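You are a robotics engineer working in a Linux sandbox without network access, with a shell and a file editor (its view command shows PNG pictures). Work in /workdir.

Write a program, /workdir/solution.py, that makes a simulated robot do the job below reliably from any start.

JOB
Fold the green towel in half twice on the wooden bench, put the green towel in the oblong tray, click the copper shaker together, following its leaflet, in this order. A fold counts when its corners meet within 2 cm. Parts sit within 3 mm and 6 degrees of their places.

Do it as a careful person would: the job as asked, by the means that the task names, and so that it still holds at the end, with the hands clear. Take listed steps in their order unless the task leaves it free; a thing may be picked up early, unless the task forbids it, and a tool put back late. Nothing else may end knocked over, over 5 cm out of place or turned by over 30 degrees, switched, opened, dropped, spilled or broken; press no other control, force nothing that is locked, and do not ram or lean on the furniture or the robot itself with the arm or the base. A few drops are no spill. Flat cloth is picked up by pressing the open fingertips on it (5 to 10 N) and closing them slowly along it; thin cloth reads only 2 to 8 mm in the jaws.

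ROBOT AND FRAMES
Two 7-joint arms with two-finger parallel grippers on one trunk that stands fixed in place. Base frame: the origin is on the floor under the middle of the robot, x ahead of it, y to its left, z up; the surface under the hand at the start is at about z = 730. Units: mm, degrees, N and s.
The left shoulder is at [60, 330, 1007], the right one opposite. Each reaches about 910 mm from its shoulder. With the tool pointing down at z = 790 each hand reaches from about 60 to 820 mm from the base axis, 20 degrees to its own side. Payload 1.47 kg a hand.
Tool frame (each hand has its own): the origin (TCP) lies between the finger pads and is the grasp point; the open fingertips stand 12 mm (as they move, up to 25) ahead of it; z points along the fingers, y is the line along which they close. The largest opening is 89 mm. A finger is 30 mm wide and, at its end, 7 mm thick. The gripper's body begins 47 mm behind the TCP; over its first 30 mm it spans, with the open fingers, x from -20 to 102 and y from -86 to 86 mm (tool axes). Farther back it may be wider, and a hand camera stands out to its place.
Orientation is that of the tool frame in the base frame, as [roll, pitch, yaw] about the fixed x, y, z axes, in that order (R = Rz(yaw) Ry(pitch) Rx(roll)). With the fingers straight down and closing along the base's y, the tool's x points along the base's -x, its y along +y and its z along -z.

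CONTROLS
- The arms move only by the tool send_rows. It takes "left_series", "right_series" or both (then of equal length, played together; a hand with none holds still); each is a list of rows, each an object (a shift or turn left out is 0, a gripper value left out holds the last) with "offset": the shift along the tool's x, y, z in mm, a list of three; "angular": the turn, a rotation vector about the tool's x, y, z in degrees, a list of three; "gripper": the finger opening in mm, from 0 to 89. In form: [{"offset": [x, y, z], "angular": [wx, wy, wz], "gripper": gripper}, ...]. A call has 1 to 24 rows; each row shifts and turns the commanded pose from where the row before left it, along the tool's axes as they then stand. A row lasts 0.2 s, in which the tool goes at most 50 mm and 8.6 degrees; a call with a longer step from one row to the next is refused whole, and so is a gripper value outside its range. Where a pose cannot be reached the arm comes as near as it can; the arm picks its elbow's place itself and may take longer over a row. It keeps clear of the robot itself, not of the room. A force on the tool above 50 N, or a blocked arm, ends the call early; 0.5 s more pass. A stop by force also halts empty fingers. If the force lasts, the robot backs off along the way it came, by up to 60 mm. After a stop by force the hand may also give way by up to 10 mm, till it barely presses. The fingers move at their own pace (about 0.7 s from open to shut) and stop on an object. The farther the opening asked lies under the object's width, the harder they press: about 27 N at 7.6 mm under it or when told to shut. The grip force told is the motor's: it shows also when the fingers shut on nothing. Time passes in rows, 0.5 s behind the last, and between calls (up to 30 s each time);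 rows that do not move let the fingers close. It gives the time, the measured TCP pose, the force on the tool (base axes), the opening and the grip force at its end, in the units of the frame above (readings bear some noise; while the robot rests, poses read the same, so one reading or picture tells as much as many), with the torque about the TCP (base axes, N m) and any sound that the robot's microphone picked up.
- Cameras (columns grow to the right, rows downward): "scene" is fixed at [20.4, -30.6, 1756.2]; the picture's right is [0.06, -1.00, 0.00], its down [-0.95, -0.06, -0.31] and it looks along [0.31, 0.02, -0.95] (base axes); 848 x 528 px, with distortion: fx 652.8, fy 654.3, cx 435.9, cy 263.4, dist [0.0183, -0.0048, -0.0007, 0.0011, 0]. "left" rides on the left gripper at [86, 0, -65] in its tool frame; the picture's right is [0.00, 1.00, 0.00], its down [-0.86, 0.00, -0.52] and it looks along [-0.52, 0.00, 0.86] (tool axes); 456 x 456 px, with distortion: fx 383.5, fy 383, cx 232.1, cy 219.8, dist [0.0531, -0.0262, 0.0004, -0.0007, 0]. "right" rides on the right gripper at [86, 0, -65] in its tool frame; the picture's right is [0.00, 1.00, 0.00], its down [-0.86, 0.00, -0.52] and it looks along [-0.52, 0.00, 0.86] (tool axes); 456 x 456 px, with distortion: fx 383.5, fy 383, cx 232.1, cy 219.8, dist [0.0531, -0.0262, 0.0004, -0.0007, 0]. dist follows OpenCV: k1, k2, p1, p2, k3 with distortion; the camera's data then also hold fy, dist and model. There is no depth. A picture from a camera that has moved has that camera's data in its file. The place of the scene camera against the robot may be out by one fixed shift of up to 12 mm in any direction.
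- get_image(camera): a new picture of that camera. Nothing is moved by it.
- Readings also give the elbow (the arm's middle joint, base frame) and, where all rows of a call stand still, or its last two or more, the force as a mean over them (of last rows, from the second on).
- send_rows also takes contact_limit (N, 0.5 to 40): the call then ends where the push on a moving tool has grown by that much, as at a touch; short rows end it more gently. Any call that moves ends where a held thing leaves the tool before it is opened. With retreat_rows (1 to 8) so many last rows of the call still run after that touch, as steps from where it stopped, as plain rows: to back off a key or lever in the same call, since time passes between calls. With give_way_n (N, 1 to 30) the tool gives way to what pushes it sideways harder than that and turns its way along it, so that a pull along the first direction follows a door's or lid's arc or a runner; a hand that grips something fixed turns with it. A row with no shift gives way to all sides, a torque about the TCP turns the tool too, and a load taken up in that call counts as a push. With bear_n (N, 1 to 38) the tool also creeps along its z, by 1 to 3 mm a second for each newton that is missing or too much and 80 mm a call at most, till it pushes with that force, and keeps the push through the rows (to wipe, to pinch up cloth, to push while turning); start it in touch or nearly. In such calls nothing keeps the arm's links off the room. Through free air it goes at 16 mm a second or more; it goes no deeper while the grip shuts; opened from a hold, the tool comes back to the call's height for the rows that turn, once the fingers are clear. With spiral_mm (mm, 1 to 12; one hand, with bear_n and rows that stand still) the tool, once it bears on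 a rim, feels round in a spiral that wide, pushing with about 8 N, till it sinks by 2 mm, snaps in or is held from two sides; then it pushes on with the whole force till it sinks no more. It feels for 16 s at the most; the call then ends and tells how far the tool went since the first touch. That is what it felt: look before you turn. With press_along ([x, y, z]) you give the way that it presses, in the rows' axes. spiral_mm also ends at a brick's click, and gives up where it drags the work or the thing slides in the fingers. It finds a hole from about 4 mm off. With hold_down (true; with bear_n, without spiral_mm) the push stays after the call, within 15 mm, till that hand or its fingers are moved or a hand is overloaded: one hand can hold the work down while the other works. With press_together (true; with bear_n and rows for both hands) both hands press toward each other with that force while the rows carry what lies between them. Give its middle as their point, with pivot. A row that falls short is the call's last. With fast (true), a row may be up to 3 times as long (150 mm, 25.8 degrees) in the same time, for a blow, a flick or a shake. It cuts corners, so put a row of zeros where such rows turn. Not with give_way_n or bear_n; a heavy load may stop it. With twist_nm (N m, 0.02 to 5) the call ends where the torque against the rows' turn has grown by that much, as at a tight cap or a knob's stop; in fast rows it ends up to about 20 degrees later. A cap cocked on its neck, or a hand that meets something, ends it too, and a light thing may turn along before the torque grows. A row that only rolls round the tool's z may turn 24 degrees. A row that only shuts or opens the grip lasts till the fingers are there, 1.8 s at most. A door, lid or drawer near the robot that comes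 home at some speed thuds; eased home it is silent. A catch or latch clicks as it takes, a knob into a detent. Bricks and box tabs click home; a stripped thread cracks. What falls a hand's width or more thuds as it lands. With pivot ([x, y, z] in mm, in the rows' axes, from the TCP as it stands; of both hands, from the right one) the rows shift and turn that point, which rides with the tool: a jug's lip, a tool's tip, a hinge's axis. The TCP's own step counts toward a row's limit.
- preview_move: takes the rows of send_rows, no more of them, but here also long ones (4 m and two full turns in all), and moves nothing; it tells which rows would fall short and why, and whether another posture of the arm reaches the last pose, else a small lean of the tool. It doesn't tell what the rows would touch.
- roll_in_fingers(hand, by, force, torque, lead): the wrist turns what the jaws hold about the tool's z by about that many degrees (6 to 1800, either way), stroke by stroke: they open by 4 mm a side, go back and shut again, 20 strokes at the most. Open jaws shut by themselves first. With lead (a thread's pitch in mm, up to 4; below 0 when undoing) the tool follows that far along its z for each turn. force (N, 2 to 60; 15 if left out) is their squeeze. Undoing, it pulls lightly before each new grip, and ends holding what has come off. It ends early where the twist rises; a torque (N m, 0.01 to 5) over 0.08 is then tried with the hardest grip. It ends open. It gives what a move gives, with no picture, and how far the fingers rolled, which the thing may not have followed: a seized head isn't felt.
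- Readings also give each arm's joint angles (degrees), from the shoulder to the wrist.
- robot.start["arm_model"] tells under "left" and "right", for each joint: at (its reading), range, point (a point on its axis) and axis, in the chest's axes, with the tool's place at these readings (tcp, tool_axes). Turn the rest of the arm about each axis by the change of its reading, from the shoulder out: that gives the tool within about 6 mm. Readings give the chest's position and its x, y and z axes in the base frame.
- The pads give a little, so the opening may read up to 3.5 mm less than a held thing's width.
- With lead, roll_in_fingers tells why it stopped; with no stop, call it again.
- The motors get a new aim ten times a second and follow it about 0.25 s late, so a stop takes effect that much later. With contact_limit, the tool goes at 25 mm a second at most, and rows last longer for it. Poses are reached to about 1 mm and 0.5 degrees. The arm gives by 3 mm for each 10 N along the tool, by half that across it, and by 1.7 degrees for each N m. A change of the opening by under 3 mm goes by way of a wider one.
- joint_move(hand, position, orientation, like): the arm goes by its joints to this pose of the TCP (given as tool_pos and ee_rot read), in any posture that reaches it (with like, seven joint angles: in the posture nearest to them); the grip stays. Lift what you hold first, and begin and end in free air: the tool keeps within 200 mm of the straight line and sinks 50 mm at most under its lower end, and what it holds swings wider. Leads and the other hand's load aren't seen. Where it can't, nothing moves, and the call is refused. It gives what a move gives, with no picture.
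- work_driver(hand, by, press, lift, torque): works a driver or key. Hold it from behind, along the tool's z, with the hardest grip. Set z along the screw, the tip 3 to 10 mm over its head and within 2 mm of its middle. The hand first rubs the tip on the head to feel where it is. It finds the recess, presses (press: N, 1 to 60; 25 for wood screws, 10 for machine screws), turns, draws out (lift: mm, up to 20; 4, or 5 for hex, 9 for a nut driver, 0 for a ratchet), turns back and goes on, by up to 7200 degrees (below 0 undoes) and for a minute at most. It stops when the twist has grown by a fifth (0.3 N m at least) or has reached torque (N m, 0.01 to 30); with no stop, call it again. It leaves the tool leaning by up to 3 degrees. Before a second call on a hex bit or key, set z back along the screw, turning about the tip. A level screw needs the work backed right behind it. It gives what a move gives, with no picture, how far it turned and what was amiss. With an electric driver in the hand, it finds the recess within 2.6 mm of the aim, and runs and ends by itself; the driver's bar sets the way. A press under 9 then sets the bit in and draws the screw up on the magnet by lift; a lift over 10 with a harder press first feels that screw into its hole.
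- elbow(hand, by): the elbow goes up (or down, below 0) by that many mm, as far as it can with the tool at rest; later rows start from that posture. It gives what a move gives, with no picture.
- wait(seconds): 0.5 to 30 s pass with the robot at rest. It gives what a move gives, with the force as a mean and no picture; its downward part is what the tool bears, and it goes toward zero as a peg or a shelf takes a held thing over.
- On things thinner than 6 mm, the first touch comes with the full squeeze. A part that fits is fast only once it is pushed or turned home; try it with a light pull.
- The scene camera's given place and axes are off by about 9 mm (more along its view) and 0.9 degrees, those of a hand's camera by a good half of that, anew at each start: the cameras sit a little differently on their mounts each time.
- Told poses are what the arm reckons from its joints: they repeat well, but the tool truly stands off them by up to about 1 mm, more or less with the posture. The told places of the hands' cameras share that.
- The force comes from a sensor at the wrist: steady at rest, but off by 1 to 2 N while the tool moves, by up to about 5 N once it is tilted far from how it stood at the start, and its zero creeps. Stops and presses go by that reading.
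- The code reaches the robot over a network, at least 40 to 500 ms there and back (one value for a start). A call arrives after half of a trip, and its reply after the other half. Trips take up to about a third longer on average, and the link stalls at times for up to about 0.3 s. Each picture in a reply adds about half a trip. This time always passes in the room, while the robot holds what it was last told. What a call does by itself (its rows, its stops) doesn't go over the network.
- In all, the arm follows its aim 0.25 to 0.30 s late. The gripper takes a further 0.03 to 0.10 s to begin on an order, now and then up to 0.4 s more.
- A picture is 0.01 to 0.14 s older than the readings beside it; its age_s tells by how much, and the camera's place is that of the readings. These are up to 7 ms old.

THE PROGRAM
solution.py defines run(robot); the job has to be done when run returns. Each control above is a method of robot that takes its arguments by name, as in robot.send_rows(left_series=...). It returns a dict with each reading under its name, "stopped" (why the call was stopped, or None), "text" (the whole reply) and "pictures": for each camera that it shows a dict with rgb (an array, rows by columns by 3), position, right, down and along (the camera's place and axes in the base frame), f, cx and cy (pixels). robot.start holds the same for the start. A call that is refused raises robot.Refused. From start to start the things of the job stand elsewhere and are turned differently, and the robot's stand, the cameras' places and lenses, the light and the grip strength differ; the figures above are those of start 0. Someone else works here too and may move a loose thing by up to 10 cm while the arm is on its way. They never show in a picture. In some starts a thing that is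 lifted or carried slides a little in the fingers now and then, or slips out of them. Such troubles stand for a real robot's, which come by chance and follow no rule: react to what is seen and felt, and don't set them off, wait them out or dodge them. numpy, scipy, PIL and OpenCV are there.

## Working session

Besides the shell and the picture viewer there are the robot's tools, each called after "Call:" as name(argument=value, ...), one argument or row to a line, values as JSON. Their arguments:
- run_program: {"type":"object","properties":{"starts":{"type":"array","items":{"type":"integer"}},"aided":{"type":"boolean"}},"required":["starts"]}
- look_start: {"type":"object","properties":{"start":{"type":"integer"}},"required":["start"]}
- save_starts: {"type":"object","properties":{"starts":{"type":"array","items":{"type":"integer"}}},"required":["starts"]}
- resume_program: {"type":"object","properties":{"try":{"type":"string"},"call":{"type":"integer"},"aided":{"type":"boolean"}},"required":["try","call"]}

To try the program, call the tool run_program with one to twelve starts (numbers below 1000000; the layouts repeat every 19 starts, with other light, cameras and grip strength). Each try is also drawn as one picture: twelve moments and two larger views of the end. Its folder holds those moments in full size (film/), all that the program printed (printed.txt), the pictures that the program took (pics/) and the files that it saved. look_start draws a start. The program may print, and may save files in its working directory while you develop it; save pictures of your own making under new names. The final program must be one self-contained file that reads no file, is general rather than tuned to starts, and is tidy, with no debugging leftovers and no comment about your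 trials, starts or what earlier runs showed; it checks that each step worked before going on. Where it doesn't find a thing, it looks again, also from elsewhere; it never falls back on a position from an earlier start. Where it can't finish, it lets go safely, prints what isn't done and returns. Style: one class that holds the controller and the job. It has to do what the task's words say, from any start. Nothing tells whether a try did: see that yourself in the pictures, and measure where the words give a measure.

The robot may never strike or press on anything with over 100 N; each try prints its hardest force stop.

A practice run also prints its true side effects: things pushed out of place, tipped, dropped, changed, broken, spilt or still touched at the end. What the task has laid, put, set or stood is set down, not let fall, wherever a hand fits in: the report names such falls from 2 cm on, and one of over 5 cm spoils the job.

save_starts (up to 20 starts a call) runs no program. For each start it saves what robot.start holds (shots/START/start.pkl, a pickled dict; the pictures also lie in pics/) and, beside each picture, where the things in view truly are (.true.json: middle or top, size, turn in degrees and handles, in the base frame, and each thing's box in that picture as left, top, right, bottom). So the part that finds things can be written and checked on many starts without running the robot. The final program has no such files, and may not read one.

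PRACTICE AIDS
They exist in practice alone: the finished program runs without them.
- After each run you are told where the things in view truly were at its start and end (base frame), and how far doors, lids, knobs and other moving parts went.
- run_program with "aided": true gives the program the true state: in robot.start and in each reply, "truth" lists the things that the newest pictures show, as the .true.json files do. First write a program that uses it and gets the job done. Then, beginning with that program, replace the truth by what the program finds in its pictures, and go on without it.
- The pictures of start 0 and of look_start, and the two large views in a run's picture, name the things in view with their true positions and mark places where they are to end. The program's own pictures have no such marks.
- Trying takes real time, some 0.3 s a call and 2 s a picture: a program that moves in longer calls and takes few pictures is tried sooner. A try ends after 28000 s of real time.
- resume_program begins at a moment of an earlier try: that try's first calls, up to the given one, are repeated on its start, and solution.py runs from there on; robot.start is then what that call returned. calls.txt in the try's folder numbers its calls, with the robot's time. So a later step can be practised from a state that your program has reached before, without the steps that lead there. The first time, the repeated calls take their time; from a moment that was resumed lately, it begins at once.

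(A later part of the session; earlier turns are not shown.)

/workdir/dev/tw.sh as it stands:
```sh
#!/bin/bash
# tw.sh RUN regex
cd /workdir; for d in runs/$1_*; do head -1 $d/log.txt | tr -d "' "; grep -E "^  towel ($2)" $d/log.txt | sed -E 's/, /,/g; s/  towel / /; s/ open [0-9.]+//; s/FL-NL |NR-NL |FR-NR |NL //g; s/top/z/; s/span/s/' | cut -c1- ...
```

```bash
cd /workdir/dev; cat b_vision.py; cat b2_parts.py
```

```text
# ---------------------------------------------------------------- cameras

def make_view(picture, mount=np.zeros(6)):
    """A picture with its camera model; `mount` corrects the camera's place and turn."""
    told = Rotation.from_matrix(np.array([picture[k] for k in ("right", "down", "along")], float).T)
    return SimpleNamespace(
        rgb=np.ascontiguousarray(picture["rgb"]),
        matrix=np.array([[picture["f"], 0, picture["cx"]],
                         [0, picture.get("fy", picture["f"]), picture["cy"]], [0, 0, 1.0]]),
        dist=np.array(picture.get("dist", np.zeros(5)), float),
        position=np.array(picture["position"], float) + told.apply(mount[:3]),
        frame=(told * Rotation.from_rotvec(mount[3:], degrees=True)).as_matrix())


def at_height(xy, z):
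    xy = np.asarray(xy, float)
    return np.concatenate([xy, np.full(xy.shape[:-1] + (1,), float(z))], -1)


def project(view, points):
    local = (points - view.position) @ view.frame
    depth = np.maximum(local[..., 2], 1.0)
    x, y = np.clip(local[..., 0] / depth, -1.3, 1.3), np.clip(local[..., 1] / depth, -1.3, 1.3)
    k1, k2, p1, p2, k3 = view.dist
    r2 = x * x + y * y
    gain = 1 + r2 * (k1 + r2 * (k2 + r2 * k3))
    u = x * gain + 2 * p1 * x * y + p2 * (r2 + 2 * x * x)
    v = y * gain + 2 * p2 * x * y + p1 * (r2 + 2 * y * y)
    return np.stack([u, v], -1) * np.diag(view.matrix)[:2] + view.matrix[:2, 2]


def in_view(view, pixels):
    return ((pixels > 4) & (pixels < np.array(view.rgb.shape[1::-1]) - 5)).all(-1)


def on_plane(view, pixels, z):
    flat = cv2.undistortPoints(np.asarray(pixels, float).reshape(-1, 1, 2), view.matrix, view.dist)[:, 0]
    rays = at_height(flat, 1.0) @ view.frame.T
    return view.position[:2] + rays[:, :2] * ((z - view.position[2]) / rays[:, 2])[:, None]


def sample(view, points, image=None):
    pixels = project(view, points).astype(np.float32)
    return cv2.remap(view.rgb if image is None else image, pixels, None, cv2.INTER_LINEAR)


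def plan_grid(origin, size, z, scale=1.0):
    """The points of a plan view at height z: x along the columns, y along the rows."""
    x, y = np.meshgrid(origin[0] + np.arange(0, size[0], scale), origin[1] + np.arange(0, size[1], scale))
    return at_height(np.dstack([x, y]), z)


def disc(radius):
    return cv2.getStructuringElement(cv2.MORPH_ELLIPSE, (2 * radius + 1, 2 * radius + 1))


def chroma(rgb, blur=1.0):
    """Log ratios of red to green and of green to blue, and the log brightness."""
    log = np.log(cv2.GaussianBlur(rgb.astype(np.float32), (0, 0), blur) + 6.0)
    return log[..., 0] - log[..., 1], log[..., 1] - log[..., 2], log.mean(-1)


def largest_blob(mask):
    outlines = cv2.findContours(mask.astype(np.uint8), cv2.RETR_EXTERNAL, cv2.CHAIN_APPROX_NONE)[0]
    blob = np.zeros(mask.shape, np.uint8)
    if outlines:
        cv2.drawContours(blob, [max(outlines, key=cv2.contourArea)], -1, 1, -1)
    return blob


def peak(three):
    """Where the parabola through three samples has its top, from the middle one."""
    a, b, c = three
    return float(0.5 * (a - c) / min(a - 2 * b + c, -1e-9))


def rough_mount(pictures, middle):
    """The mount correction under which the towel's outline is the same in all pictures."""
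    outlines = []
    for view in map(make_view, pictures):
        towel = see_towel(view, middle)
        if towel is None:
            return np.zeros(6)
        pixels = project(view, at_height(towel.outline, CLOTH_Z))
        outlines.append(pixels[in_view(view, pixels)])

    def strays(m):
        lines = [on_plane(make_view(picture, m), pixels, CLOTH_Z) for picture, pixels in zip(pictures, outlines)]
        return np.append(cKDTree(lines[0]).query(np.concatenate(lines[1:])[::8])[0], 2 * m / MOUNT_SPREAD)

    return least_squares(strays, np.zeros(6), loss="cauchy", f_scale=3.0, x_scale=MOUNT_SPREAD, max_nfev=40).x


def fit_mount(pictures, middle):
    """The mount correction under which the towel's checks fall on the same places in all pictures."""
    origin, size, half = np.asarray(middle) - 300.0, 600, 16
    grid = plan_grid(origin, (size, size), CLOTH_Z)
    mount = rough_mount(pictures, middle)
    for search in (12, 5):
        views = [make_view(picture, mount) for picture in pictures]
        plans = [sample(view, grid) for view in views]
        insides = [cv2.erode(towel_mask(plan), disc(half + 3)) for plan in plans]
        greys = [cv2.GaussianBlur(plan[..., 0].astype(np.float32), (0, 0), 1.0) for plan in plans]
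        marks = cv2.goodFeaturesToTrack(greys[0], 80, 0.1, 25, mask=insides[0], blockSize=15)
        if marks is None:
            return None
        pairs, wide = [], half + search
        for k in range(1, len(views)):
            found = []
            for u, v in marks[:, 0].astype(int):
                if not insides[k][v, u] or min(u, v) < wide or max(u, v) >= size - wide:
                    continue
                score = cv2.matchTemplate(greys[k][v - wide:v + wide + 1, u - wide:u + wide + 1],
                                          greys[0][v - half:v + half + 1, u - half:u + half + 1],
                                          cv2.TM_CCOEFF_NORMED)
                _, best, _, (i, j) = cv2.minMaxLoc(score)
                if best > 0.8 and 0 < min(i, j) and max(i, j) < 2 * search:
                    found.append([[u, v], [u + i - search + peak(score[j, i - 1:i + 2]),
                                           v + j - search + peak(score[j - 1:j + 2, i])]])
            if len(found) < 6:
                return None
            points = at_height(origin + np.array(found), CLOTH_Z)
            pairs.append((pictures[k], project(views[0], points[:, 0]), project(views[k], points[:, 1])))

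        def misfit(m):
            first = make_view(pictures[0], m)
            gaps = [on_plane(first, a, CLOTH_Z) - on_plane(make_view(picture, m), b, CLOTH_Z)
                    for picture, a, b in pairs]
            return np.append(np.concatenate(gaps), m / MOUNT_SPREAD)

        mount = least_squares(misfit, mount, loss="soft_l1").x
    return mount if np.median(np.abs(misfit(mount))) < 1.0 else None


# ---------------------------------------------------------------- seeing the towel and the tray

def towel_mask(plan, scale=1.0):
    red, yellow, light = chroma(plan, 0.8)
    green = cv2.morphologyEx(((red < -0.2) & (yellow > 0.08)).astype(np.uint8), cv2.MORPH_OPEN, disc(1))
    reach = max(2, round(7 / scale))
    body = largest_blob(cv2.morphologyEx(green, cv2.MORPH_CLOSE, disc(reach)))
    near = cv2.dilate(body, disc(reach))
    around = (cv2.dilate(near, disc(2 * reach)) > near) & (yellow > 0.15)
    if not around.any():
        return body
    wood, cloth = np.median(red[around]), np.median(red[(green & body) > 0])
    dyed = (red < (wood + cloth) / 2 + 0.05) & (yellow > 0.05)
    stripe = (red < wood - 0.13) & (yellow > 0.05) & (light > np.median(light[body > 0]))
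    mask = cv2.morphologyEx(((dyed | stripe) & (near > 0)).astype(np.uint8) | body, cv2.MORPH_CLOSE, disc(2))
    return largest_blob(cv2.morphologyEx(mask, cv2.MORPH_OPEN, disc(2)))


def see_towel(view, middle, z=CLOTH_Z, span=640, scale=1.0):
    """The towel's outline, axes and size around `middle`, or None; `whole` if none of it is out of view."""
    origin = np.asarray(middle[:2], float) - span / 2
    mask = towel_mask(sample(view, plan_grid(origin, (span, span), z, scale)), scale)
    if mask.sum() * scale ** 2 < 2500:
        return None
    outline = cv2.findContours(mask, cv2.RETR_EXTERNAL, cv2.CHAIN_APPROX_NONE)[0][0][:, 0] * scale + origin
    centre, _, turn = cv2.minAreaRect(outline.astype(np.float32))
    towel = SimpleNamespace(
        outline=outline, middle=np.array(centre), ahead=direction(wrap(turn, 90)),
        share=mask.sum() * scale ** 2 / TOWEL_SIZE.prod(),
        whole=bool(in_view(view, project(view, at_height(outline, z))).all()))
    towel.left = across(towel.ahead)
    towel.left = unit(sum(side * corner(towel, end, side) for end in (1, -1) for side in (1, -1)))
    towel.ahead = -across(towel.left)
    towel.size = np.array([np.ptp(outline @ towel.ahead), np.ptp(outline @ towel.left)])
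    return towel


def corner(towel, end, side):
    """The far (end 1) or near (-1), left (side 1) or right (-1) corner of the outline."""
    return towel.outline[np.argmax(towel.outline @ (end * towel.ahead + side * towel.left))]


def edge_point(towel, point, outward):
    """`point` moved along `outward` onto the towel's edge, as wide as a finger sees it; None if there is none."""
    along, aside = (towel.outline - point) @ outward, (towel.outline - point) @ across(outward)
    lanes = [along[np.abs(aside - lane) < 1.5] for lane in range(-15, 16, 3)]
    reaches = [lane.max() for lane in lanes if len(lane)]
    return point + outward * np.percentile(reaches, 75) if reaches else None



# ---------------------------------------------------------------- seeing the shaker's parts

def ramp(value, low, high):
    return np.clip((value - low) / (high - low), 0.0, 1.0).astype(np.float32)


def colour_maps(view):
    """How much each pixel looks like each material, judged against the wood in the same picture."""
    red, yellow, light = chroma(view.rgb, 0.8)
    wood = (red > 0.03) & (red < 0.35) & (yellow > 0.18) & (yellow < 0.55) & (light > 3.9)
    if wood.mean() < 0.01:
        wood[:] = True
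    red, yellow, light = (channel - np.median(channel[wood]) for channel in (red, yellow, light))
    grey = ramp(red + yellow, -0.13, -0.28) * ramp(red, -0.38, -0.3)
    return {"copper": ramp(red, 0.08, 0.25),
            "black": ramp(light, -0.55, -0.85) * ramp(red, 0.2, 0.05) * ramp(red, -0.55, -0.4),
            "dyed": ramp(red, -0.3, -0.38),
            "pale": grey * ramp(light, -0.95, -0.7)}


def silhouette(view, rings, places, count=32):
    """Points on the outline of a round thing at each of `places`, and the ways out from it, on the bench's plane."""
    normals = direction(np.arange(count) * 360.0 / count).T
    radius, height = np.array(rings, float).T
    zoom = (view.position[2] - BENCH_Z) / (view.position[2] - BENCH_Z - height)
    centres = view.position[:2] + (places[:, None] - view.position[:2]) * zoom[:, None]
    outermost = np.argmax(centres @ normals.T + (radius * zoom)[:, None], axis=1)
    rim = np.take_along_axis(centres, outermost[..., None], 1) + (radius * zoom)[outermost][..., None] * normals
    return rim, normals


def likeness(view, colour, rings, places):
    """For each place, how well the outline of these rings parts the given colour from others, from 0 to 1."""
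    rim, normals = silhouette(view, rings, places)
    inner, close, outer = (sample(view, at_height(rim + way * normals, BENCH_Z), colour) for way in (-3.5, -1.0, 2.5))
    core = sample(view, at_height((rim + rim.mean(1, keepdims=True)) / 2, BENCH_Z), colour)
    return np.maximum(np.maximum(inner, close) - outer, 0).mean(1) * (0.8 + 0.2 * core.mean(1))


def fit_lip(view, part, place, foot):
    """`place` moved so that the part's lip falls on its edge in the picture, and the share of it that does."""
    image = cv2.GaussianBlur(view.rgb.astype(np.float32) @ np.float32(part.mix), (0, 0), 0.7)
    rings, ways = np.add(part.lip, (0, foot)), np.arange(-4.0, 4.1, 0.25)
    for _ in range(3):
        rim, normals = silhouette(view, rings, place[None], 72)
        moved = silhouette(view, rings, place + np.eye(2), 72)[0]
        slopes = np.column_stack([*((moved - rim) * normals).sum(-1), np.ones(72)])
        profiles = sample(view, at_height(rim[0][:, None] + ways[:, None] * normals[:, None], BENCH_Z), image)
        rises = np.maximum(np.gradient(profiles, axis=1), 1e-3)
        weights = (rises / rises.max(1, keepdims=True)) ** 6
        edges = weights @ ways / weights.sum(1)
        trust = ramp(rises.max(1), 0.0, np.median(rises.max(1)) / 2)
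        fit = least_squares(lambda x: trust * (slopes @ x - edges), np.zeros(3), loss="cauchy", f_scale=0.4)
        place = place + fit.x[:2]
    return place, np.mean(trust * (np.abs(slopes @ fit.x - edges) < 0.8))


def outline_rings(part, stacked):
    """The rings of the part on the bench, or of all that has its colour once it tops the shaker."""
    if not stacked:
        return np.array(part.rings, float)
    below = PARTS[:PARTS.index(part) + 1]
    return np.concatenate([np.add(other.rings, (0, other.seat)) for other in below if other.colour == part.colour])


def see_parts(views, parts, top, around, span, least):
    """The places of those `parts` that stand upright within `span` of `around`; `top` tops the shaker."""
    colours = [colour_maps(view) for view in views]
    grid = plan_grid(np.asarray(around) - span, (2 * span, 2 * span), BENCH_Z, min(3.0, span / 12))
    found = {}
    for part in parts:
        rings = outline_rings(part, part == top)
        middles = grid + [0.0, 0.0, rings[-len(part.rings):, 1].mean()]
        likely = sum(sample(view, middles, cv2.blur(colour[part.colour], (61, 61)))
                     for view, colour in zip(views, colours)) > 0.05
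        for place in found.values():
            likely &= np.linalg.norm(grid[..., :2] - place, axis=2) > 25 + part.rings[0][0]
        places = grid[likely][:30000, :2]
        if len(places):
            scores = [likeness(view, colour[part.colour], rings, places) for view, colour in zip(views, colours)]
            scores = np.sort(scores, axis=0)[-2:].mean(0)
            DBG(part.name, places[np.argmax(scores)], scores.max())
            if scores.max() > least:
                found[part.name] = places[np.argmax(scores)]
    return found


def see_leaflet(view, around):
    """Points of the bench that the leaflet stands on or hides, beyond `around`."""
    grid = plan_grid(np.asarray(around) - [0.0, 350.0], (400, 700), BENCH_Z, 2.0)
    colours = colour_maps(view)
    paper = (sample(view, grid, colours["pale"] - cv2.dilate(colours["dyed"], disc(5))) > 0.3).astype(np.uint8)
    outlines = cv2.findContours(cv2.morphologyEx(paper, cv2.MORPH_OPEN, disc(1)), cv2.RETR_EXTERNAL,
                                cv2.CHAIN_APPROX_NONE)[0]
    sheets = [line[:, 0] for line in outlines if cv2.contourArea(line) > 1500]
    return np.concatenate([np.zeros((0, 2))] + [grid[line[:, 1], line[:, 0], :2] for line in sheets])


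def see_tray(view, around):
    """The tray's middle and axes, found by its dark rim, or None; `left` runs across it."""
    origin, scale, half = np.asarray(around) - 400.0, 2.0, 88
    colours = colour_maps(view)
    dark = sample(view, plan_grid(origin, (800, 800), TRAY_RIM_Z, scale), colours["black"] - 0.5)
    best = (0.0, 0.0, (0, 0))
    for turn in np.arange(-90.0, 90.0, 1.5):
        beyond = off_tray(SimpleNamespace(middle=np.zeros(2), ahead=direction(turn)),
                          plan_grid((-half * scale,) * 2, (2 * half * scale,) * 2, 0.0, scale)[..., :2])
        template = np.float32(-beyond * np.exp(-(beyond / 3.5) ** 2))
        _, score, _, place = cv2.minMaxLoc(cv2.matchTemplate(dark, template / template.clip(0).sum(), cv2.TM_CCORR))
        best = max(best, (score, turn, place))
    score, turn, place = best
    DBG("tray", score)
    if score < 0.4:
        return None
    return SimpleNamespace(middle=origin + np.add(place, half) * scale, ahead=direction(turn), left=direction(turn + 90))


def off_tray(tray, points):
    """How far these points lie outside the tray's rim; below 0 inside it."""
    offsets = (points - tray.middle) @ np.column_stack([tray.ahead, across(tray.ahead)])
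    over = np.abs(offsets) - TRAY_SIZE / 2 + TRAY_CORNER
    return np.linalg.norm(over.clip(0), axis=-1) + over.max(-1).clip(None, 0) - TRAY_CORNER


def bench_before(view, towel):
    """How much bare bench there is between the towel and the robot."""
    near = towel.outline[:, 0].min() - 5
    strip = sample(view, plan_grid((near - 120, towel.middle[1] - 120), (120, 240), BENCH_Z))
    profile = np.log(np.median(strip, axis=0)[::-1] + 6.0)
    return 5 + int(np.argmax(np.append(np.abs(profile - profile[0]).max(1) > 0.25, True)))
```

```bash
cd /workdir/dev; cat e_shaker.py; cat f4.py; cat g3.py; cat mock.py
```

```text
    # ------------------------------------------------------------ shaker

    def find_parts(self, top, around):
        """Look for the shaker, built up to `top`, and the parts still to come; True if it and the next are seen."""
        wanted = PARTS[PARTS.index(top):]
        self.places = {}
        for shift in ((0, 0), (0, 280), (0, -280), (-100, 100)):
            spot = np.asarray(around) + shift
            out = self.azimuth("right", spot)
            views = [make_view(self.view_from_above("right", spot, height, out + turn, slant), self.mount["right"])
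                     for height, turn, slant in ((400, -110, 27.0), (480, 0, 0.0), (400, 110, 27.0))]
            self.leaflet = np.concatenate([self.leaflet, see_leaflet(views[1], spot)])
            self.places = {**see_parts(views, wanted, top, spot, 330, 0.5), **self.places}
            if all(part.name in self.places for part in wanted[:2]):
                return True
        return False

    def overhead(self, part, stacked, heading):
        """The pose that has the right hand's camera straight above the part."""
        p = pose((0, 0), 0, heading, lean(heading, 14.0))
        camera = at_height(self.places[part.name], BENCH_Z + max(outline_rings(part, stacked)[-1, 1] + 190, 255))
        p[:3] = camera - axes(p) @ CAMERA_PLACE
        return p

    def sight(self, part, stacked, heading):
        """Take the part's exact place from a picture from overhead; False if it is no longer there."""
        self.rise(["right"], CLEAR)
        self.swing("right", self.overhead(part, stacked, heading))
        view = self.look("right")
        found = see_parts([view], [part], part if stacked else None, self.places[part.name], 15, 0.6)
        self.places[part.name], share = fit_lip(view, part, (found or self.places)[part.name], part.seat * stacked)
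        self.pt(f"sight share {share:.2f}", part)
        return share > (0.45 if found else 0.6)

    def is_under_hand(self, part, least):
        return bool(see_parts([self.look("right")], [part], None, self.where("right")[:2], 6, least))

    def holds(self, part):
        return abs(self.width("right") - part.size) < 5 and self.state["right_grasp_force"] > 5

    def choose_heading(self, part, top, failed):
        """The heading with which the hand has most room at the part and at the shaker."""
        here, there = self.places[part.name], self.places[top.name]
        others = [place for name, place in self.places.items() if name != part.name]
        out = self.azimuth("right", (here + there) / 2)

        def merit(heading):
            pick, put = pose(here, 0, heading), pose(there, 0, heading)
            body = min(room(pick, self.leaflet, 30, 115, 86) + 25, room(put, self.leaflet, 30, 115, 86) + 55)
            if top != PARTS[0]:
                body = min(body, room(pick, there, 25, 115, 86) - 32)
            fingers = room(pick, others, 15, 15, 50) - 32
            wrist = min(distance(place - 100 * direction(heading), self.shoulder["right"]) for place in (here, there))
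            tried = sum(abs(wrap(heading - other, 180)) < 30 for other in failed)
            return 3 * min(body, 35) + min(fingers, 20) + min(wrist, 220) / 2 - 25 * tried - abs(heading - out) / 15

        for heading in sorted(out + np.arange(-150, 151, 10), key=merit, reverse=True):
            if all(self.posture("right", self.overhead(thing, thing == top, heading))[1] < 2 for thing in (part, top)):
                return heading
        return out

    def settle(self, p):
        """Bring the right hand to the pose, and once or twice more if it stops beside it."""
        for _ in range(3):
            if not self.move({"right": [(p, None)]}, step=20):
                return False
            if distance(self.where("right"), p) < 0.6:
                break
        return True

    def lower(self, p, step=2.0, force=4.0):
        """Take the right hand gently toward the pose; True if it meets something on the way."""
        before = self.state["right_force"][2]
        free = self.move({"right": [(p, None)]}, step=step, contact_limit=force)
        return not free or self.state["right_force"][2] - before > 2.5

    def pick(self, part, heading):
        """Grip the part from above; False if it is not in the hand then."""
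        grasp = pose(self.places[part.name], BENCH_Z + part.hold + tips(part.size), heading)
        self.move({"right": [(pose(grasp, BENCH_Z + CLEAR, heading), part.size + 18)]})
        if self.lower(shifted(grasp, z=15), 20) or self.lower(grasp, 5) or not self.settle(grasp):
            return False
        if not self.is_under_hand(part, 0.35):
            return False
        self.move({"right": [(self.where("right"), part.size + gap) for gap in (4, -12, -12)]})
        self.pt("gripped", part)
        return self.holds(part)

    def insert(self, part, top, heading):
        """Carry the held part over the shaker and lower it into its seat; False if it has not gone in."""
        foot = BENCH_Z + part.hold + tips(part.size)
        rim = pose(self.places[top.name] + self.bias(part), foot + outline_rings(top, True)[-1, 1], heading)
        here, level = self.where("right"), max(rim[2] + 16, foot + 70)
        way = [shifted(here, z=8), pose(here, level, heading), pose(rim, level, heading)]
        if not (self.move({"right": [(p, None) for p in way]}, step=20) and self.holds(part)):
            return False
        if level > rim[2] + 20 and self.lower(shifted(rim, z=16), 10):
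            return False
        if not (self.settle(shifted(rim, z=12)) and self.is_under_hand(PARTS[0], 0.15)):
            return False
        self.pt("above", part, top)
        if not (self.lower(shifted(rim, z=-20)) and self.holds(part) and self.is_under_hand(PARTS[0], 0.15)):
            return False
        self.pt(f"touch {self.where('right')[2] - rim[2]:.1f}", part, top)
        if self.where("right")[2] > rim[2] - 4.5:
            self.move({"right": [(self.where("right"), None)] * 6}, bear_n=9, spiral_mm=4)
            self.pt(f"spiral {self.where('right')[2] - rim[2]:.1f}", part, top)
        return self.where("right")[2] <= rim[2] - 4.5 and self.holds(part)

    def put_back(self, part):
        """Set the part down where it came from, if the hand still holds it, and take the hand away."""
        here = self.where("right")
        home = pose(self.places[part.name], BENCH_Z + part.hold + tips(part.size), here[3])
        if self.holds(part) and here[2] > home[2] + 2:
            level = max(here[2] + 25, home[2] + 80)
            self.move({"right": [(pose(p, level, here[3]), None) for p in (here, home)]}, step=15)
            if not self.lower(shifted(home, z=15), 10):
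                self.lower(shifted(home, z=-4))
        self.let_go()

    def let_go(self):
        """Open the right hand a little and take it straight up."""
        if self.state["right_grasp_force"] > 5:
            self.grip(["right"], min(self.width("right") + 18, OPEN))
        self.rise(["right"], CLEAR)

    def press_home(self, part, heading, snaps):
        """Press on the part till it snaps, if it is one that does; True if its top then stands where it should."""
        level = BENCH_Z + outline_rings(part, True)[-1, 1] + tips(10)
        p = pose(self.places[part.name], level, heading)
        self.grip(["right"], 10)
        self.move({"right": [(pose(p, BENCH_Z + CLEAR, heading), None)]})
        if self.settle(shifted(p, z=16)) and self.is_under_hand(PARTS[0], 0.15) and self.lower(shifted(p, z=-6)):
            for force in (18, 28, 36) if part.snaps else (6,):
                self.move({"right": [(self.where("right"), None)] * 10}, bear_n=force)
                if self.snaps > snaps:
                    break
        miss = self.where("right")[2] - level
        self.rise(["right"], CLEAR)
        self.pt(f"pressed {miss:.1f} snaps {self.snaps - snaps}", part)
        return abs(miss) < 3 and (self.snaps > snaps or not part.snaps)

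    def add_part(self, part, top, around):
        """Put the part on the shaker that is built up to `top`."""
        failed = []
        while True:
            if len(failed) == 6:
                raise RuntimeError(f"the {part.name} does not go into its place")
            if (failed or not {part.name, top.name} <= set(self.places)) and not self.find_parts(top, around):
                raise RuntimeError(f"the {top.name} and the {part.name} are not both seen upright")
            heading, snaps = self.choose_heading(part, top, failed), self.snaps
            if (self.sight(top, True, heading) and self.sight(part, False, heading)
                    and self.pick(part, heading) and self.insert(part, top, heading)):
                break
            self.put_back(part)
            failed.append(heading)
        del self.places[top.name]
        self.places[part.name] = self.where("right")[:2]
        self.let_go()
        for attempt in range(3):
            if attempt and not self.sight(part, True, heading):
                self.find_parts(part, around)
            if top == PARTS[0] or part.name in self.places and self.press_home(part, heading, snaps):
                return
        raise RuntimeError(f"the {part.name} does not sit home")

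    def build_shaker(self, around):
        self.park("left")
        for top, part in zip(PARTS, PARTS[1:]):
            self.add_part(part, top, around)
def run(robot):
    s=Dev(robot)
    for i in range(10):
        s.call('wait',seconds=0.5); s.note(f"t{s.state['time_s']}")
        if i in(0,9): s.look('left'); s.look('right'); s.look('scene')
def run(robot):
    s=Dev(robot); k=s.k; h='right'
    V=dict(off=0); V.update(VAR.get(k,{})); print(k,V); s.V=V
    s.rise(HANDS,330); s.park('right'); s.park('left')
    c=see_towel(s.look('scene'),(550,0),span=1400,scale=3.0); T=c.middle
    s.calibrate('right',T); print(s.mount['right'].round(2))
    try: s.build_shaker(T+[0,-345]); print('ALL OK')
    except RuntimeError as e: print('FAIL',e)
"""Crude stand-in robot: integrates rows, replays saved pictures nearest in pose. Only to catch exceptions."""
import sys,runpy,pickle,numpy as np,os,glob
from scipy.spatial.transform import Rotation as R
sys.path.insert(0,'/workdir/dev'); from off import load
class Robot:
    class Refused(Exception): pass
    def __init__(s,k,dirs):
        s.start=pickle.load(open(f'/workdir/shots/{k}/start.pkl','rb')); s.P=[r for d in dirs for r in load(d)]
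        s.s={a:b for a,b in s.start.items() if a not in('pictures','arm_model')}; s.s.update(stopped=None,text='',truth=list(s.P[-1]['truth'].values())); s.n=0; s.i=0
    def r(s):
        s.n+=1; assert s.n<3000; return dict(s.s)
    def send_rows(s,**a):
        L={len(v) for k,v in a.items() if k.endswith('series')}; assert len(L)==1 and 0<max(L)<=24,L
        for h in('left','right'):
            for row in a.get(h+'_series',[]):
                assert np.linalg.norm(row['offset'])<=50 and np.linalg.norm(row['angular'])<=8.6 and 0<=row.get('gripper',0)<=89,row
                q=R.from_euler('xyz',s.s[h+'_ee_rot'],degrees=True)
                s.s[h+'_tool_pos']=(s.s[h+'_tool_pos']+q.apply(row['offset'])).tolist(); s.s[h+'_ee_rot']=(q*R.from_rotvec(row['angular'],degrees=True)).as_euler('xyz',degrees=True).tolist()
                if 'gripper' in row: g=row['gripper']; s.s[h+'_grip_width']={46:57,51:63,22:33,0:4}.get(g,g)
        return s.r()
    def joint_move(s,hand,position,orientation,like=None):
        s.s[hand+'_tool_pos']=position; s.s[hand+'_ee_rot']=orientation; return s.r()
    def wait(s,seconds): return s.r()
    def get_image(s,camera):
        C=[(i,r) for i,r in enumerate(s.P) if r['hand']==camera]
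        def d(x):
            i,r=x; pen=0.01*((i-s.i-1)%1000)
            if camera=='scene': return pen
            t=r['state']; return pen+np.linalg.norm(np.subtract(t[camera+'_tool_pos'],s.s[camera+'_tool_pos']))+100*(R.from_euler('xyz',t[camera+'_ee_rot'],degrees=True).inv()*R.from_euler('xyz',s.s[camera+'_ee_rot'],degrees=True)).magnitude()
        if not C: return dict(s.r(),pictures={camera:s.start['pictures'][camera]})
        s.i,r=min(C,key=d); s.s['truth']=list(r['truth'].values())
        return dict(s.r(),pictures={camera:r['cam']})
os.makedirs('/tmp/mock',exist_ok=True); os.chdir('/tmp/mock')
k=sys.argv[1]; rb=Robot(k,[f'/workdir/runs/{x}_start{k}' for x in sys.argv[2:]])
runpy.run_path('/workdir/solution.py')['run'](rb); print('mock calls',rb.n)
```

```bash
cd /workdir/dev; cat f2.py; cat ed.py off.py crop.py; ls ../runs | tail -20; ./tw.sh 024 'FOLD2|rot|pinched3|TRAY|drag|slid' | head -70
```

```text
def near_corner(s,h,guess,way):
    t=see_towel(s.look(h),guess,span=200)
    if t is None: return guess
    o=t.outline[np.linalg.norm(t.outline-guess,axis=1)<40]
    return o[np.argmax(o@way)] if len(o) else guess
def run(robot):
    s=Dev(robot); k=s.k
    V=dict(D1=38,in1=55,r1=0,H1=80,p1=1,tS=2,D2=44,in2=70,r2=4,H2=105,p2=1,D3=66,T='B',lift=50)
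    V.update(VAR.get(k,{})); print(k,VAR.get(k))
    s.rise(HANDS,330); s.park('right'); s.park('left')
    c=see_towel(s.look('scene'),(550,0),span=1400,scale=3.0); T=c.middle
    s.calibrate('left',T); s.park('left'); s.calibrate('right',T)
    c=see_towel(s.look('right'),T); s.note('flat'); T0=c.middle
    E={h:edge_point(c,corner(c,1,l)-l*c.left*V['in1'],c.ahead) for h,l in SIDE.items()}
    HD={h:bearing(-l*c.left) for h,l in SIDE.items()}
    for h in ('right','left'): s.swing(h,pose(E[h]-c.ahead*70,980,HD[h]))
    s.pinch({h:(E[h],c.ahead,HD[h]) for h in HANDS},V['D1']); s.note(f"pinched1 w{s.width('left')},{s.width('right')}")
    off={h:-l*c.left*V['in1']+c.ahead*(V['D1']+V['r1']+(corner(c,1,l)-E[h])@c.ahead)+c.left*5 for h,l in SIDE.items()}
    N={h:corner(c,-1,l) for h,l in SIDE.items()}
    s.turn_over({h:N[h]+off[h]+c.ahead*18 for h in HANDS},V['H1'],30,V['p1']); s.note('over')
    N={h:near_corner(s,h,N[h],l*c.left-c.ahead) for h,l in SIDE.items()}; C=s.corners()
    print('  towel errs',(N['left']-C[1,:2]).round(),(N['right']-C[2,:2]).round())
    s.lay({h:N[h]+off[h] for h in HANDS},-c.ahead,44,BENCH_Z+8)
    s.spread({h:(N[h]-l*c.left*(V['in1']-15)+c.ahead*2,-c.ahead,HD[h]) for h,l in SIDE.items()},80,tilt=V['tS']); s.note('FOLD1')
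    s.rise(HANDS); T=c.middle-c.ahead*75
    h='left'; s.park('right'); c=s.survey_towel(h,T,z=733)
    n=-c.left; hd=bearing(c.ahead)
    e=edge_point(c,corner(c,-1,-1)+c.ahead*V['in2'],n)
    s.swing(h,pose(e-n*20,930,hd))
    s.pinch({h:(e,n,hd)},V['D2'],8,0.5); s.note(f'pinched2 w{s.width(h)}')
    K=corner(c,-1,1); off=c.ahead*V['in2']+n*(V['D2']+V['r2']+(corner(c,-1,-1)-e)@n)
    s.turn_over({h:K+off+n*20},V['H2'],40,V['p2']); s.note('over')
    K=near_corner(s,h,K,c.left-c.ahead); print('  towel errs',(K-s.corners()[1,:2]).round())
    s.lay({h:K+off},-n,44,BENCH_Z+14); s.look(h)
    for lane in (V['in2'],25,125):
        s.spread({h:(K+c.ahead*lane+n*6,-n,hd)},84,BENCH_Z+5,V['tS']); d=s.note('FOLD2' if lane==125 else 'spread')
    T=T+c.left*105
    c=s.survey_towel(h,T,300,736)
    s.view_from_above(h,T+[60,200],480)
    tr=s.truth['tray']; M=np.array(tr['top'][:2]); a=direction(wrap(tr['yaw']+90,180)); u=across(a)
    turn=(180 if V['T']=='B' else 90)+bearing(a)-bearing(c.ahead)
    G=M-u*290; out=s.azimuth(h,(G+c.middle)/2)
    s.slide(h,pose(c.middle,0,out-turn/2),pose(G,0,out+turn/2)); s.note('ROT')
    c=s.survey_towel(h,G,300,736); D=V['D3']; n=c.left
    e=edge_point(c,c.middle,n); L=c.size[1]-D
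    s.swing(h,pose(e-n*40,900,bearing(c.ahead)))
    s.pinch({h:(e,n,bearing(c.ahead))},D,10,2); s.note(f"pinched3 w{s.width(h)}")
    end=M+u*((L-89) if V['T']=='B' else (L-c.size[1]/2)); w=s.where(h); z=BENCH_Z+tips(0)+V['lift']
    s.move({h:[(pose(w,z,bearing(a)),0),(pose(M-u*75,z,bearing(a)),0)]},step=10); s.note(f'rim w{s.width(h)}'); s.look('scene')
    s.move({h:[(pose(end-u*50,z,bearing(a)),0)]},step=10)
    s.lay({h:end},u,44,TRAY_FLOOR_Z+8)
    s.spread({h:(end+u*(40 if V['T']=='B' else 52),u,bearing(a))},84,TRAY_FLOOR_Z+5,V['tS']); s.note('TRAY')
    c=s.survey_towel(h,M,300,740); print('  towel tray',s.truth['tray']['top'],M,s.truth['tray']['yaw'],tr['yaw'])
    if V['T']=='B':
        out=s.azimuth(h,M); s.slide(h,pose(c.middle,0,out-45),pose(M,0,out+45)); s.note('ROT2')
        c=s.survey_towel(h,M,300,740); print('  towel tray',s.truth['tray']['top'],s.truth['tray']['yaw'])
def sub(f,*prs):
    s=open(f).read()
    for a,b in zip(prs[::2],prs[1::2]):
        assert a in s,(f,a); s=s.replace(a,b)
    open(f,'w').write(s)
import glob,pickle,cv2,numpy as np,sys
def load(d):
    out=[]
    for f in sorted(glob.glob(d+'/p[0-9]*.pkl')):
        r=pickle.load(open(f,'rb')); r['cam']['rgb']=cv2.imread(f[:-3]+'png')[...,::-1].copy(); r['name']=f.split('/')[-1][:-4]; r['hand']=r['name'].split('_')[1]; out.append(r)
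    return out
import sys,pickle,cv2,numpy as np
exec(''.join(open('/workdir/dev/'+f).read() for f in('a_geom.py','b_vision.py')))
def crop(f,W=300,R=170,hand=None):
    im=cv2.imread(f); r=pickle.load(open(f[:-3]+'pkl','rb'))
    if 'scene' in f:
        r['cam']['rgb']=im; v=make_view(r['cam']); c=np.array(r['truth']['green towel']['centre'],float)
        if hand: c=(c+2*np.array(min((r['state'][h+'_tool_pos'] for h in HANDS),key=lambda p:np.linalg.norm(p-c))))/3-[0,0,20]
        px=project(v,c); z=W/2/(v.matrix[0,0]*R/((c-v.position)@v.frame[:,2]))
        im=cv2.warpAffine(im,np.array([[z,0,W/2-z*px[0]],[0,z,W/2-z*px[1]]]),(W,W),flags=cv2.INTER_CUBIC)
    else: im=cv2.resize(im,(W,W),interpolation=cv2.INTER_AREA)
    im=cv2.convertScaleAbs(im,alpha=min(2,200/np.percentile(im,97)))
    cv2.putText(im,f.split('start')[1][:-4],(3,12),0,.4,(0,255,255),1); return im
if __name__=='__main__':
    cols,W,R=map(int,sys.argv[1:4]); ims=[crop(f,W,R,True) for f in sys.argv[4:]]
    while len(ims)%cols: ims.append(0*ims[0])
    cv2.imwrite('/workdir/my/a.png',np.vstack([np.hstack(ims[k:k+cols]) for k in range(0,len(ims),cols)]))
023_start13
023_start17
023_start3
023_start6
023_start8
024_start0
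024_start16
024_start2
024_start4
024_start5
024_start6
024_start7
024_start9
025_start0
025_start14
025_start15
025_start2
025_start4
025_start9
026_start15
0{}
 FOLD2 [259,237,731] [2,-1,2] [-2,-12,6] [7,9,0] z 757 s 14 12
 pinched3 w7.6 [449,-24,731] [-2,1,2] [1,13,6] [-6,-10,0] z 773 s 14 13
 TRAY [452,307,735] [0,11,1] [2,31,7] [-5,-11,-2] z 772 s 32 31
16{T:A,in2:50,H2:80,lift:60}
 FOLD2 [356,350,731] [4,1,2] [-5,-18,10] [7,6,-2] z 754 s 22 21
 pinched3 w7.2 [443,101,731] [-1,2,3] [18,-11,8] [-6,8,-1] z 776 s 24 23
 TRAY [449,370,735] [-5,26,6] [17,56,5] [-11,-12,-1] z 783 s 59 59
2{T:A,lift:60,in2:60}
 FOLD2 [357,256,731] [5,0,2] [-5,-17,9] [6,4,-1] z 753 s 21 20
 pinched3 w8.8 [371,23,731] [1,3,1] [17,-13,8] [-4,7,0] z 773 s 24 23
 TRAY [394,290,735] [-7,31,1] [17,56,7] [-10,-18,-1] z 781 s 59 59
4{tS:4,H2:70,H1:60}
 FOLD2 [304,251,731] [4,3,1] [-3,-15,9] [4,5,-3] z 755 s 21 19
 pinched3 w8.5 [475,-45,731] [-4,-3,1] [5,15,8] [-4,-5,-2] z 770 s 21 20
 TRAY [510,291,735] [2,8,1] [8,38,6] [-3,-12,1] z 775 s 39 39
5{T:A,tS:0,p2:0.65,H2:145,lift:70}
 FOLD2 [364,262,731] [7,-1,1] [2,-2,21] [2,-3,-5] z 756 s 21 7
 pinched3 w7.1 [414,-12,731] [-2,6,1] [11,0,8] [-1,3,-2] z 779 s 16 14
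 TRAY [414,273,735] [-7,27,5] [-1,60,8] [2,-20,-3] z 761 s 61 60
6{in2:60,in1:45,D3:56}
 FOLD2 [276,241,731] [6,4,3] [-2,-4,13] [-3,-1,-4] z 763 s 15 14
 pinched3 w10.1 [451,-39,731] [-6,-4,3] [2,5,13] [4,0,-4] z 772 s 16 15
 TRAY [471,317,735] [-5,-5,3] [5,14,10] [0,-5,0] z 774 s 23 21
7{T:A,tS:4,D2:38,in1:45,lift:50,D3:56}
 FOLD2 [383,352,731] [7,3,1] [0,-9,8] [4,3,-3] z 756 s 16 14
 pinched3 w8.8 [368,102,731] [-3,5,1] [10,-4,7] [-4,4,-2] z 785 s 17 16
 TRAY [372,390,735] [-8,25,1] [-1,33,7] [2,-6,-4] z 759 s 34 33
9{D2:52,D1:44,lift:40}
 FOLD2 [391,298,731] [15,8,1] [-7,-12,5] [0,4,-1] z 754 s 30 30
 pinched3 w11.2 [632,14,731] [-15,-9,1] [7,14,5] [-1,-4,-1] z 774 s 32 32
 TRAY [646,351,735] [-11,-6,2] [5,28,5] [0,-11,0] z 785 s 38 38
```

```bash
cd /workdir/dev; ./tw.sh 025 'FOLD|pinched[12]'; for k in 16 2 5 7; do grep -E "^  towel (ROT|pinched3|rim|down|opened)" ../runs/024_start$k/log.txt | tail -5 | sed -E 's/, /,/g; s/  towel / /;s/FL-NL |NR-NL |FR-NR |NL //g'; done
```

```text
0{}
 pinched1 w3.2,3.6 [268,247,731] [288,-17,4] [-9,-423,0] [283,13,10] z 745 s 503 503
 FOLD1 [257,246,731] [2,4,6] [-8,-420,0] [0,8,6] z 747 s 424 424
 pinched2 w7.2 [257,243,731] [2,4,6] [7,-413,6] [5,13,26] z 763 s 417 417
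 FOLD2 [260,243,731] [2,3,2] [-6,1,7] [1,5,-5] z 753 s 10 8
14{C:[(50,-10),(30,-25),(36,-25)]}
 pinched1 w3.7,2.8 [321,311,731] [278,-14,11] [-12,-423,0] [285,11,6] z 747 s 501 501
 FOLD1 [310,309,731] [3,1,6] [-12,-420,0] [1,5,6] z 746 s 421 421
 pinched2 w8.1 [310,303,731] [2,1,6] [6,-410,9] [2,8,14] z 754 s 411 411
 FOLD2 [313,301,731] [1,1,1] [0,3,7] [4,11,-5] z 765 s 15 15
15{C:[(34,-25),(20,-10),(40,-10)]}
 pinched1 w2.7,3.6 [450,257,731] [279,-13,10] [-12,-423,0] [285,16,7] z 746 s 503 503
 FOLD1 [459,244,731] [17,6,4] [-136,-382,-47] [50,-9,56] z 750 s 420 417
 pinched2 w4.4 [460,240,731] [16,5,4] [-128,-388,-23] [58,16,47] z 769 s 419 419
 FOLD2 [464,264,731] [12,5,0] [-29,-24,27] [64,47,0] z 764 s 79 79
2{C:[(40,-10),(30,12),(50,-10)]}
 pinched1 w2.8,4.4 [368,247,731] [287,-18,9] [-8,-423,0] [282,13,13] z 746 s 501 501
 FOLD1 [354,246,731] [3,2,5] [-7,-421,0] [2,7,5] z 747 s 423 423
 pinched2 w8.4 [353,243,731] [3,2,6] [9,-413,10] [1,5,6] z 767 s 415 415
 FOLD2 [355,247,731] [2,3,3] [-3,0,7] [3,4,-2] z 765 s 8 6
4{C:[(24,12),(34,-10),(34,12)]}
 pinched1 w2.9,2.9 [317,247,731] [280,-14,12] [-10,-423,0] [285,15,6] z 747 s 502 501
 FOLD1 [304,246,731] [2,4,5] [-7,-421,0] [-2,9,6] z 748 s 425 425
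 pinched2 w6.4 [304,244,731] [2,3,5] [9,-416,5] [5,10,26] z 766 s 419 419
 FOLD2 [306,245,731] [2,4,1] [-4,3,7] [0,6,-6] z 759 s 10 10
9{C:[(34,12),(45,-10),(28,-10)]}
 pinched1 w4.1,4.3 [403,306,731] [280,-20,11] [-21,-422,0] [282,6,9] z 747 s 502 502
 FOLD1 [388,306,731] [1,2,6] [-20,-421,0] [1,8,6] z 748 s 424 424
 pinched2 w8.8 [388,304,731] [0,2,6] [1,-416,0] [-2,4,21] z 766 s 418 418
 FOLD2 [389,304,731] [0,2,2] [-4,-7,5] [-2,5,-1] z 760 s 10 10
 ROT [444,91,731] [-1,4,2] [19,-4,10] [-7,6,-2] top 754 open 0.27 span 23 22
 pinched3 w7.2 [443,101,731] [-1,2,3] [18,-11,8] [-6,8,-1] top 776 open 0.22 span 24 23
 rim w6.4 [439,308,731] [-2,8,1] [16,-4,4] [-6,7,0] top 826 open 0.2 span 22 22
 down [448,368,735] [-5,15,1] [11,9,11] [-4,5,-3] top 785 open 0.23 span 20 17
 opened [448,368,735] [-5,14,1] [9,13,10] [-3,0,-3] top 780 open 0.25 span 19 16
 ROT [375,7,731] [0,5,2] [18,-5,9] [-4,5,-1] top 753 open 0.28 span 22 21
 pinched3 w8.8 [371,23,731] [1,3,1] [17,-13,8] [-4,7,0] top 773 open 0.22 span 24 23
 rim w8.4 [380,228,731] [-3,11,1] [13,-3,3] [-3,6,2] top 823 open 0.19 span 21 21
 down [391,286,735] [-5,18,0] [12,9,10] [-3,5,-1] top 781 open 0.23 span 22 19
 opened [392,289,735] [-6,18,0] [11,9,10] [-3,5,-1] top 776 open 0.25 span 22 19
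 ROT [406,0,731] [-1,5,1] [7,2,7] [2,2,-3] top 756 open 0.27 span 11 10
 pinched3 w7.1 [414,-12,731] [-2,6,1] [11,0,8] [-1,3,-2] top 779 open 0.21 span 16 14
 rim w4.4 [406,207,731] [-1,15,2] [11,13,4] [0,2,-1] top 838 open 0.19 span 19 19
 down [412,266,740] [2,17,-3] [15,20,3] [-1,0,-2] top 788 open 0.23 span 25 25
 opened [413,266,739] [1,17,-2] [10,19,5] [2,1,-4] top 776 open 0.25 span 23 23
 ROT [362,102,731] [-3,6,1] [10,1,8] [-4,4,-3] top 756 open 0.27 span 16 14
 pinched3 w8.8 [368,102,731] [-3,5,1] [10,-4,7] [-4,4,-2] top 785 open 0.22 span 17 16
 rim w4.0 [366,311,731] [-4,9,1] [8,0,5] [-2,6,-2] top 825 open 0.2 span 16 15
 down [371,386,735] [-3,16,1] [9,12,7] [-3,4,-3] top 795 open 0.23 span 18 17
 opened [371,386,735] [-4,18,0] [8,16,7] [-4,2,-3] top 780 open 0.26 span 19 18
```

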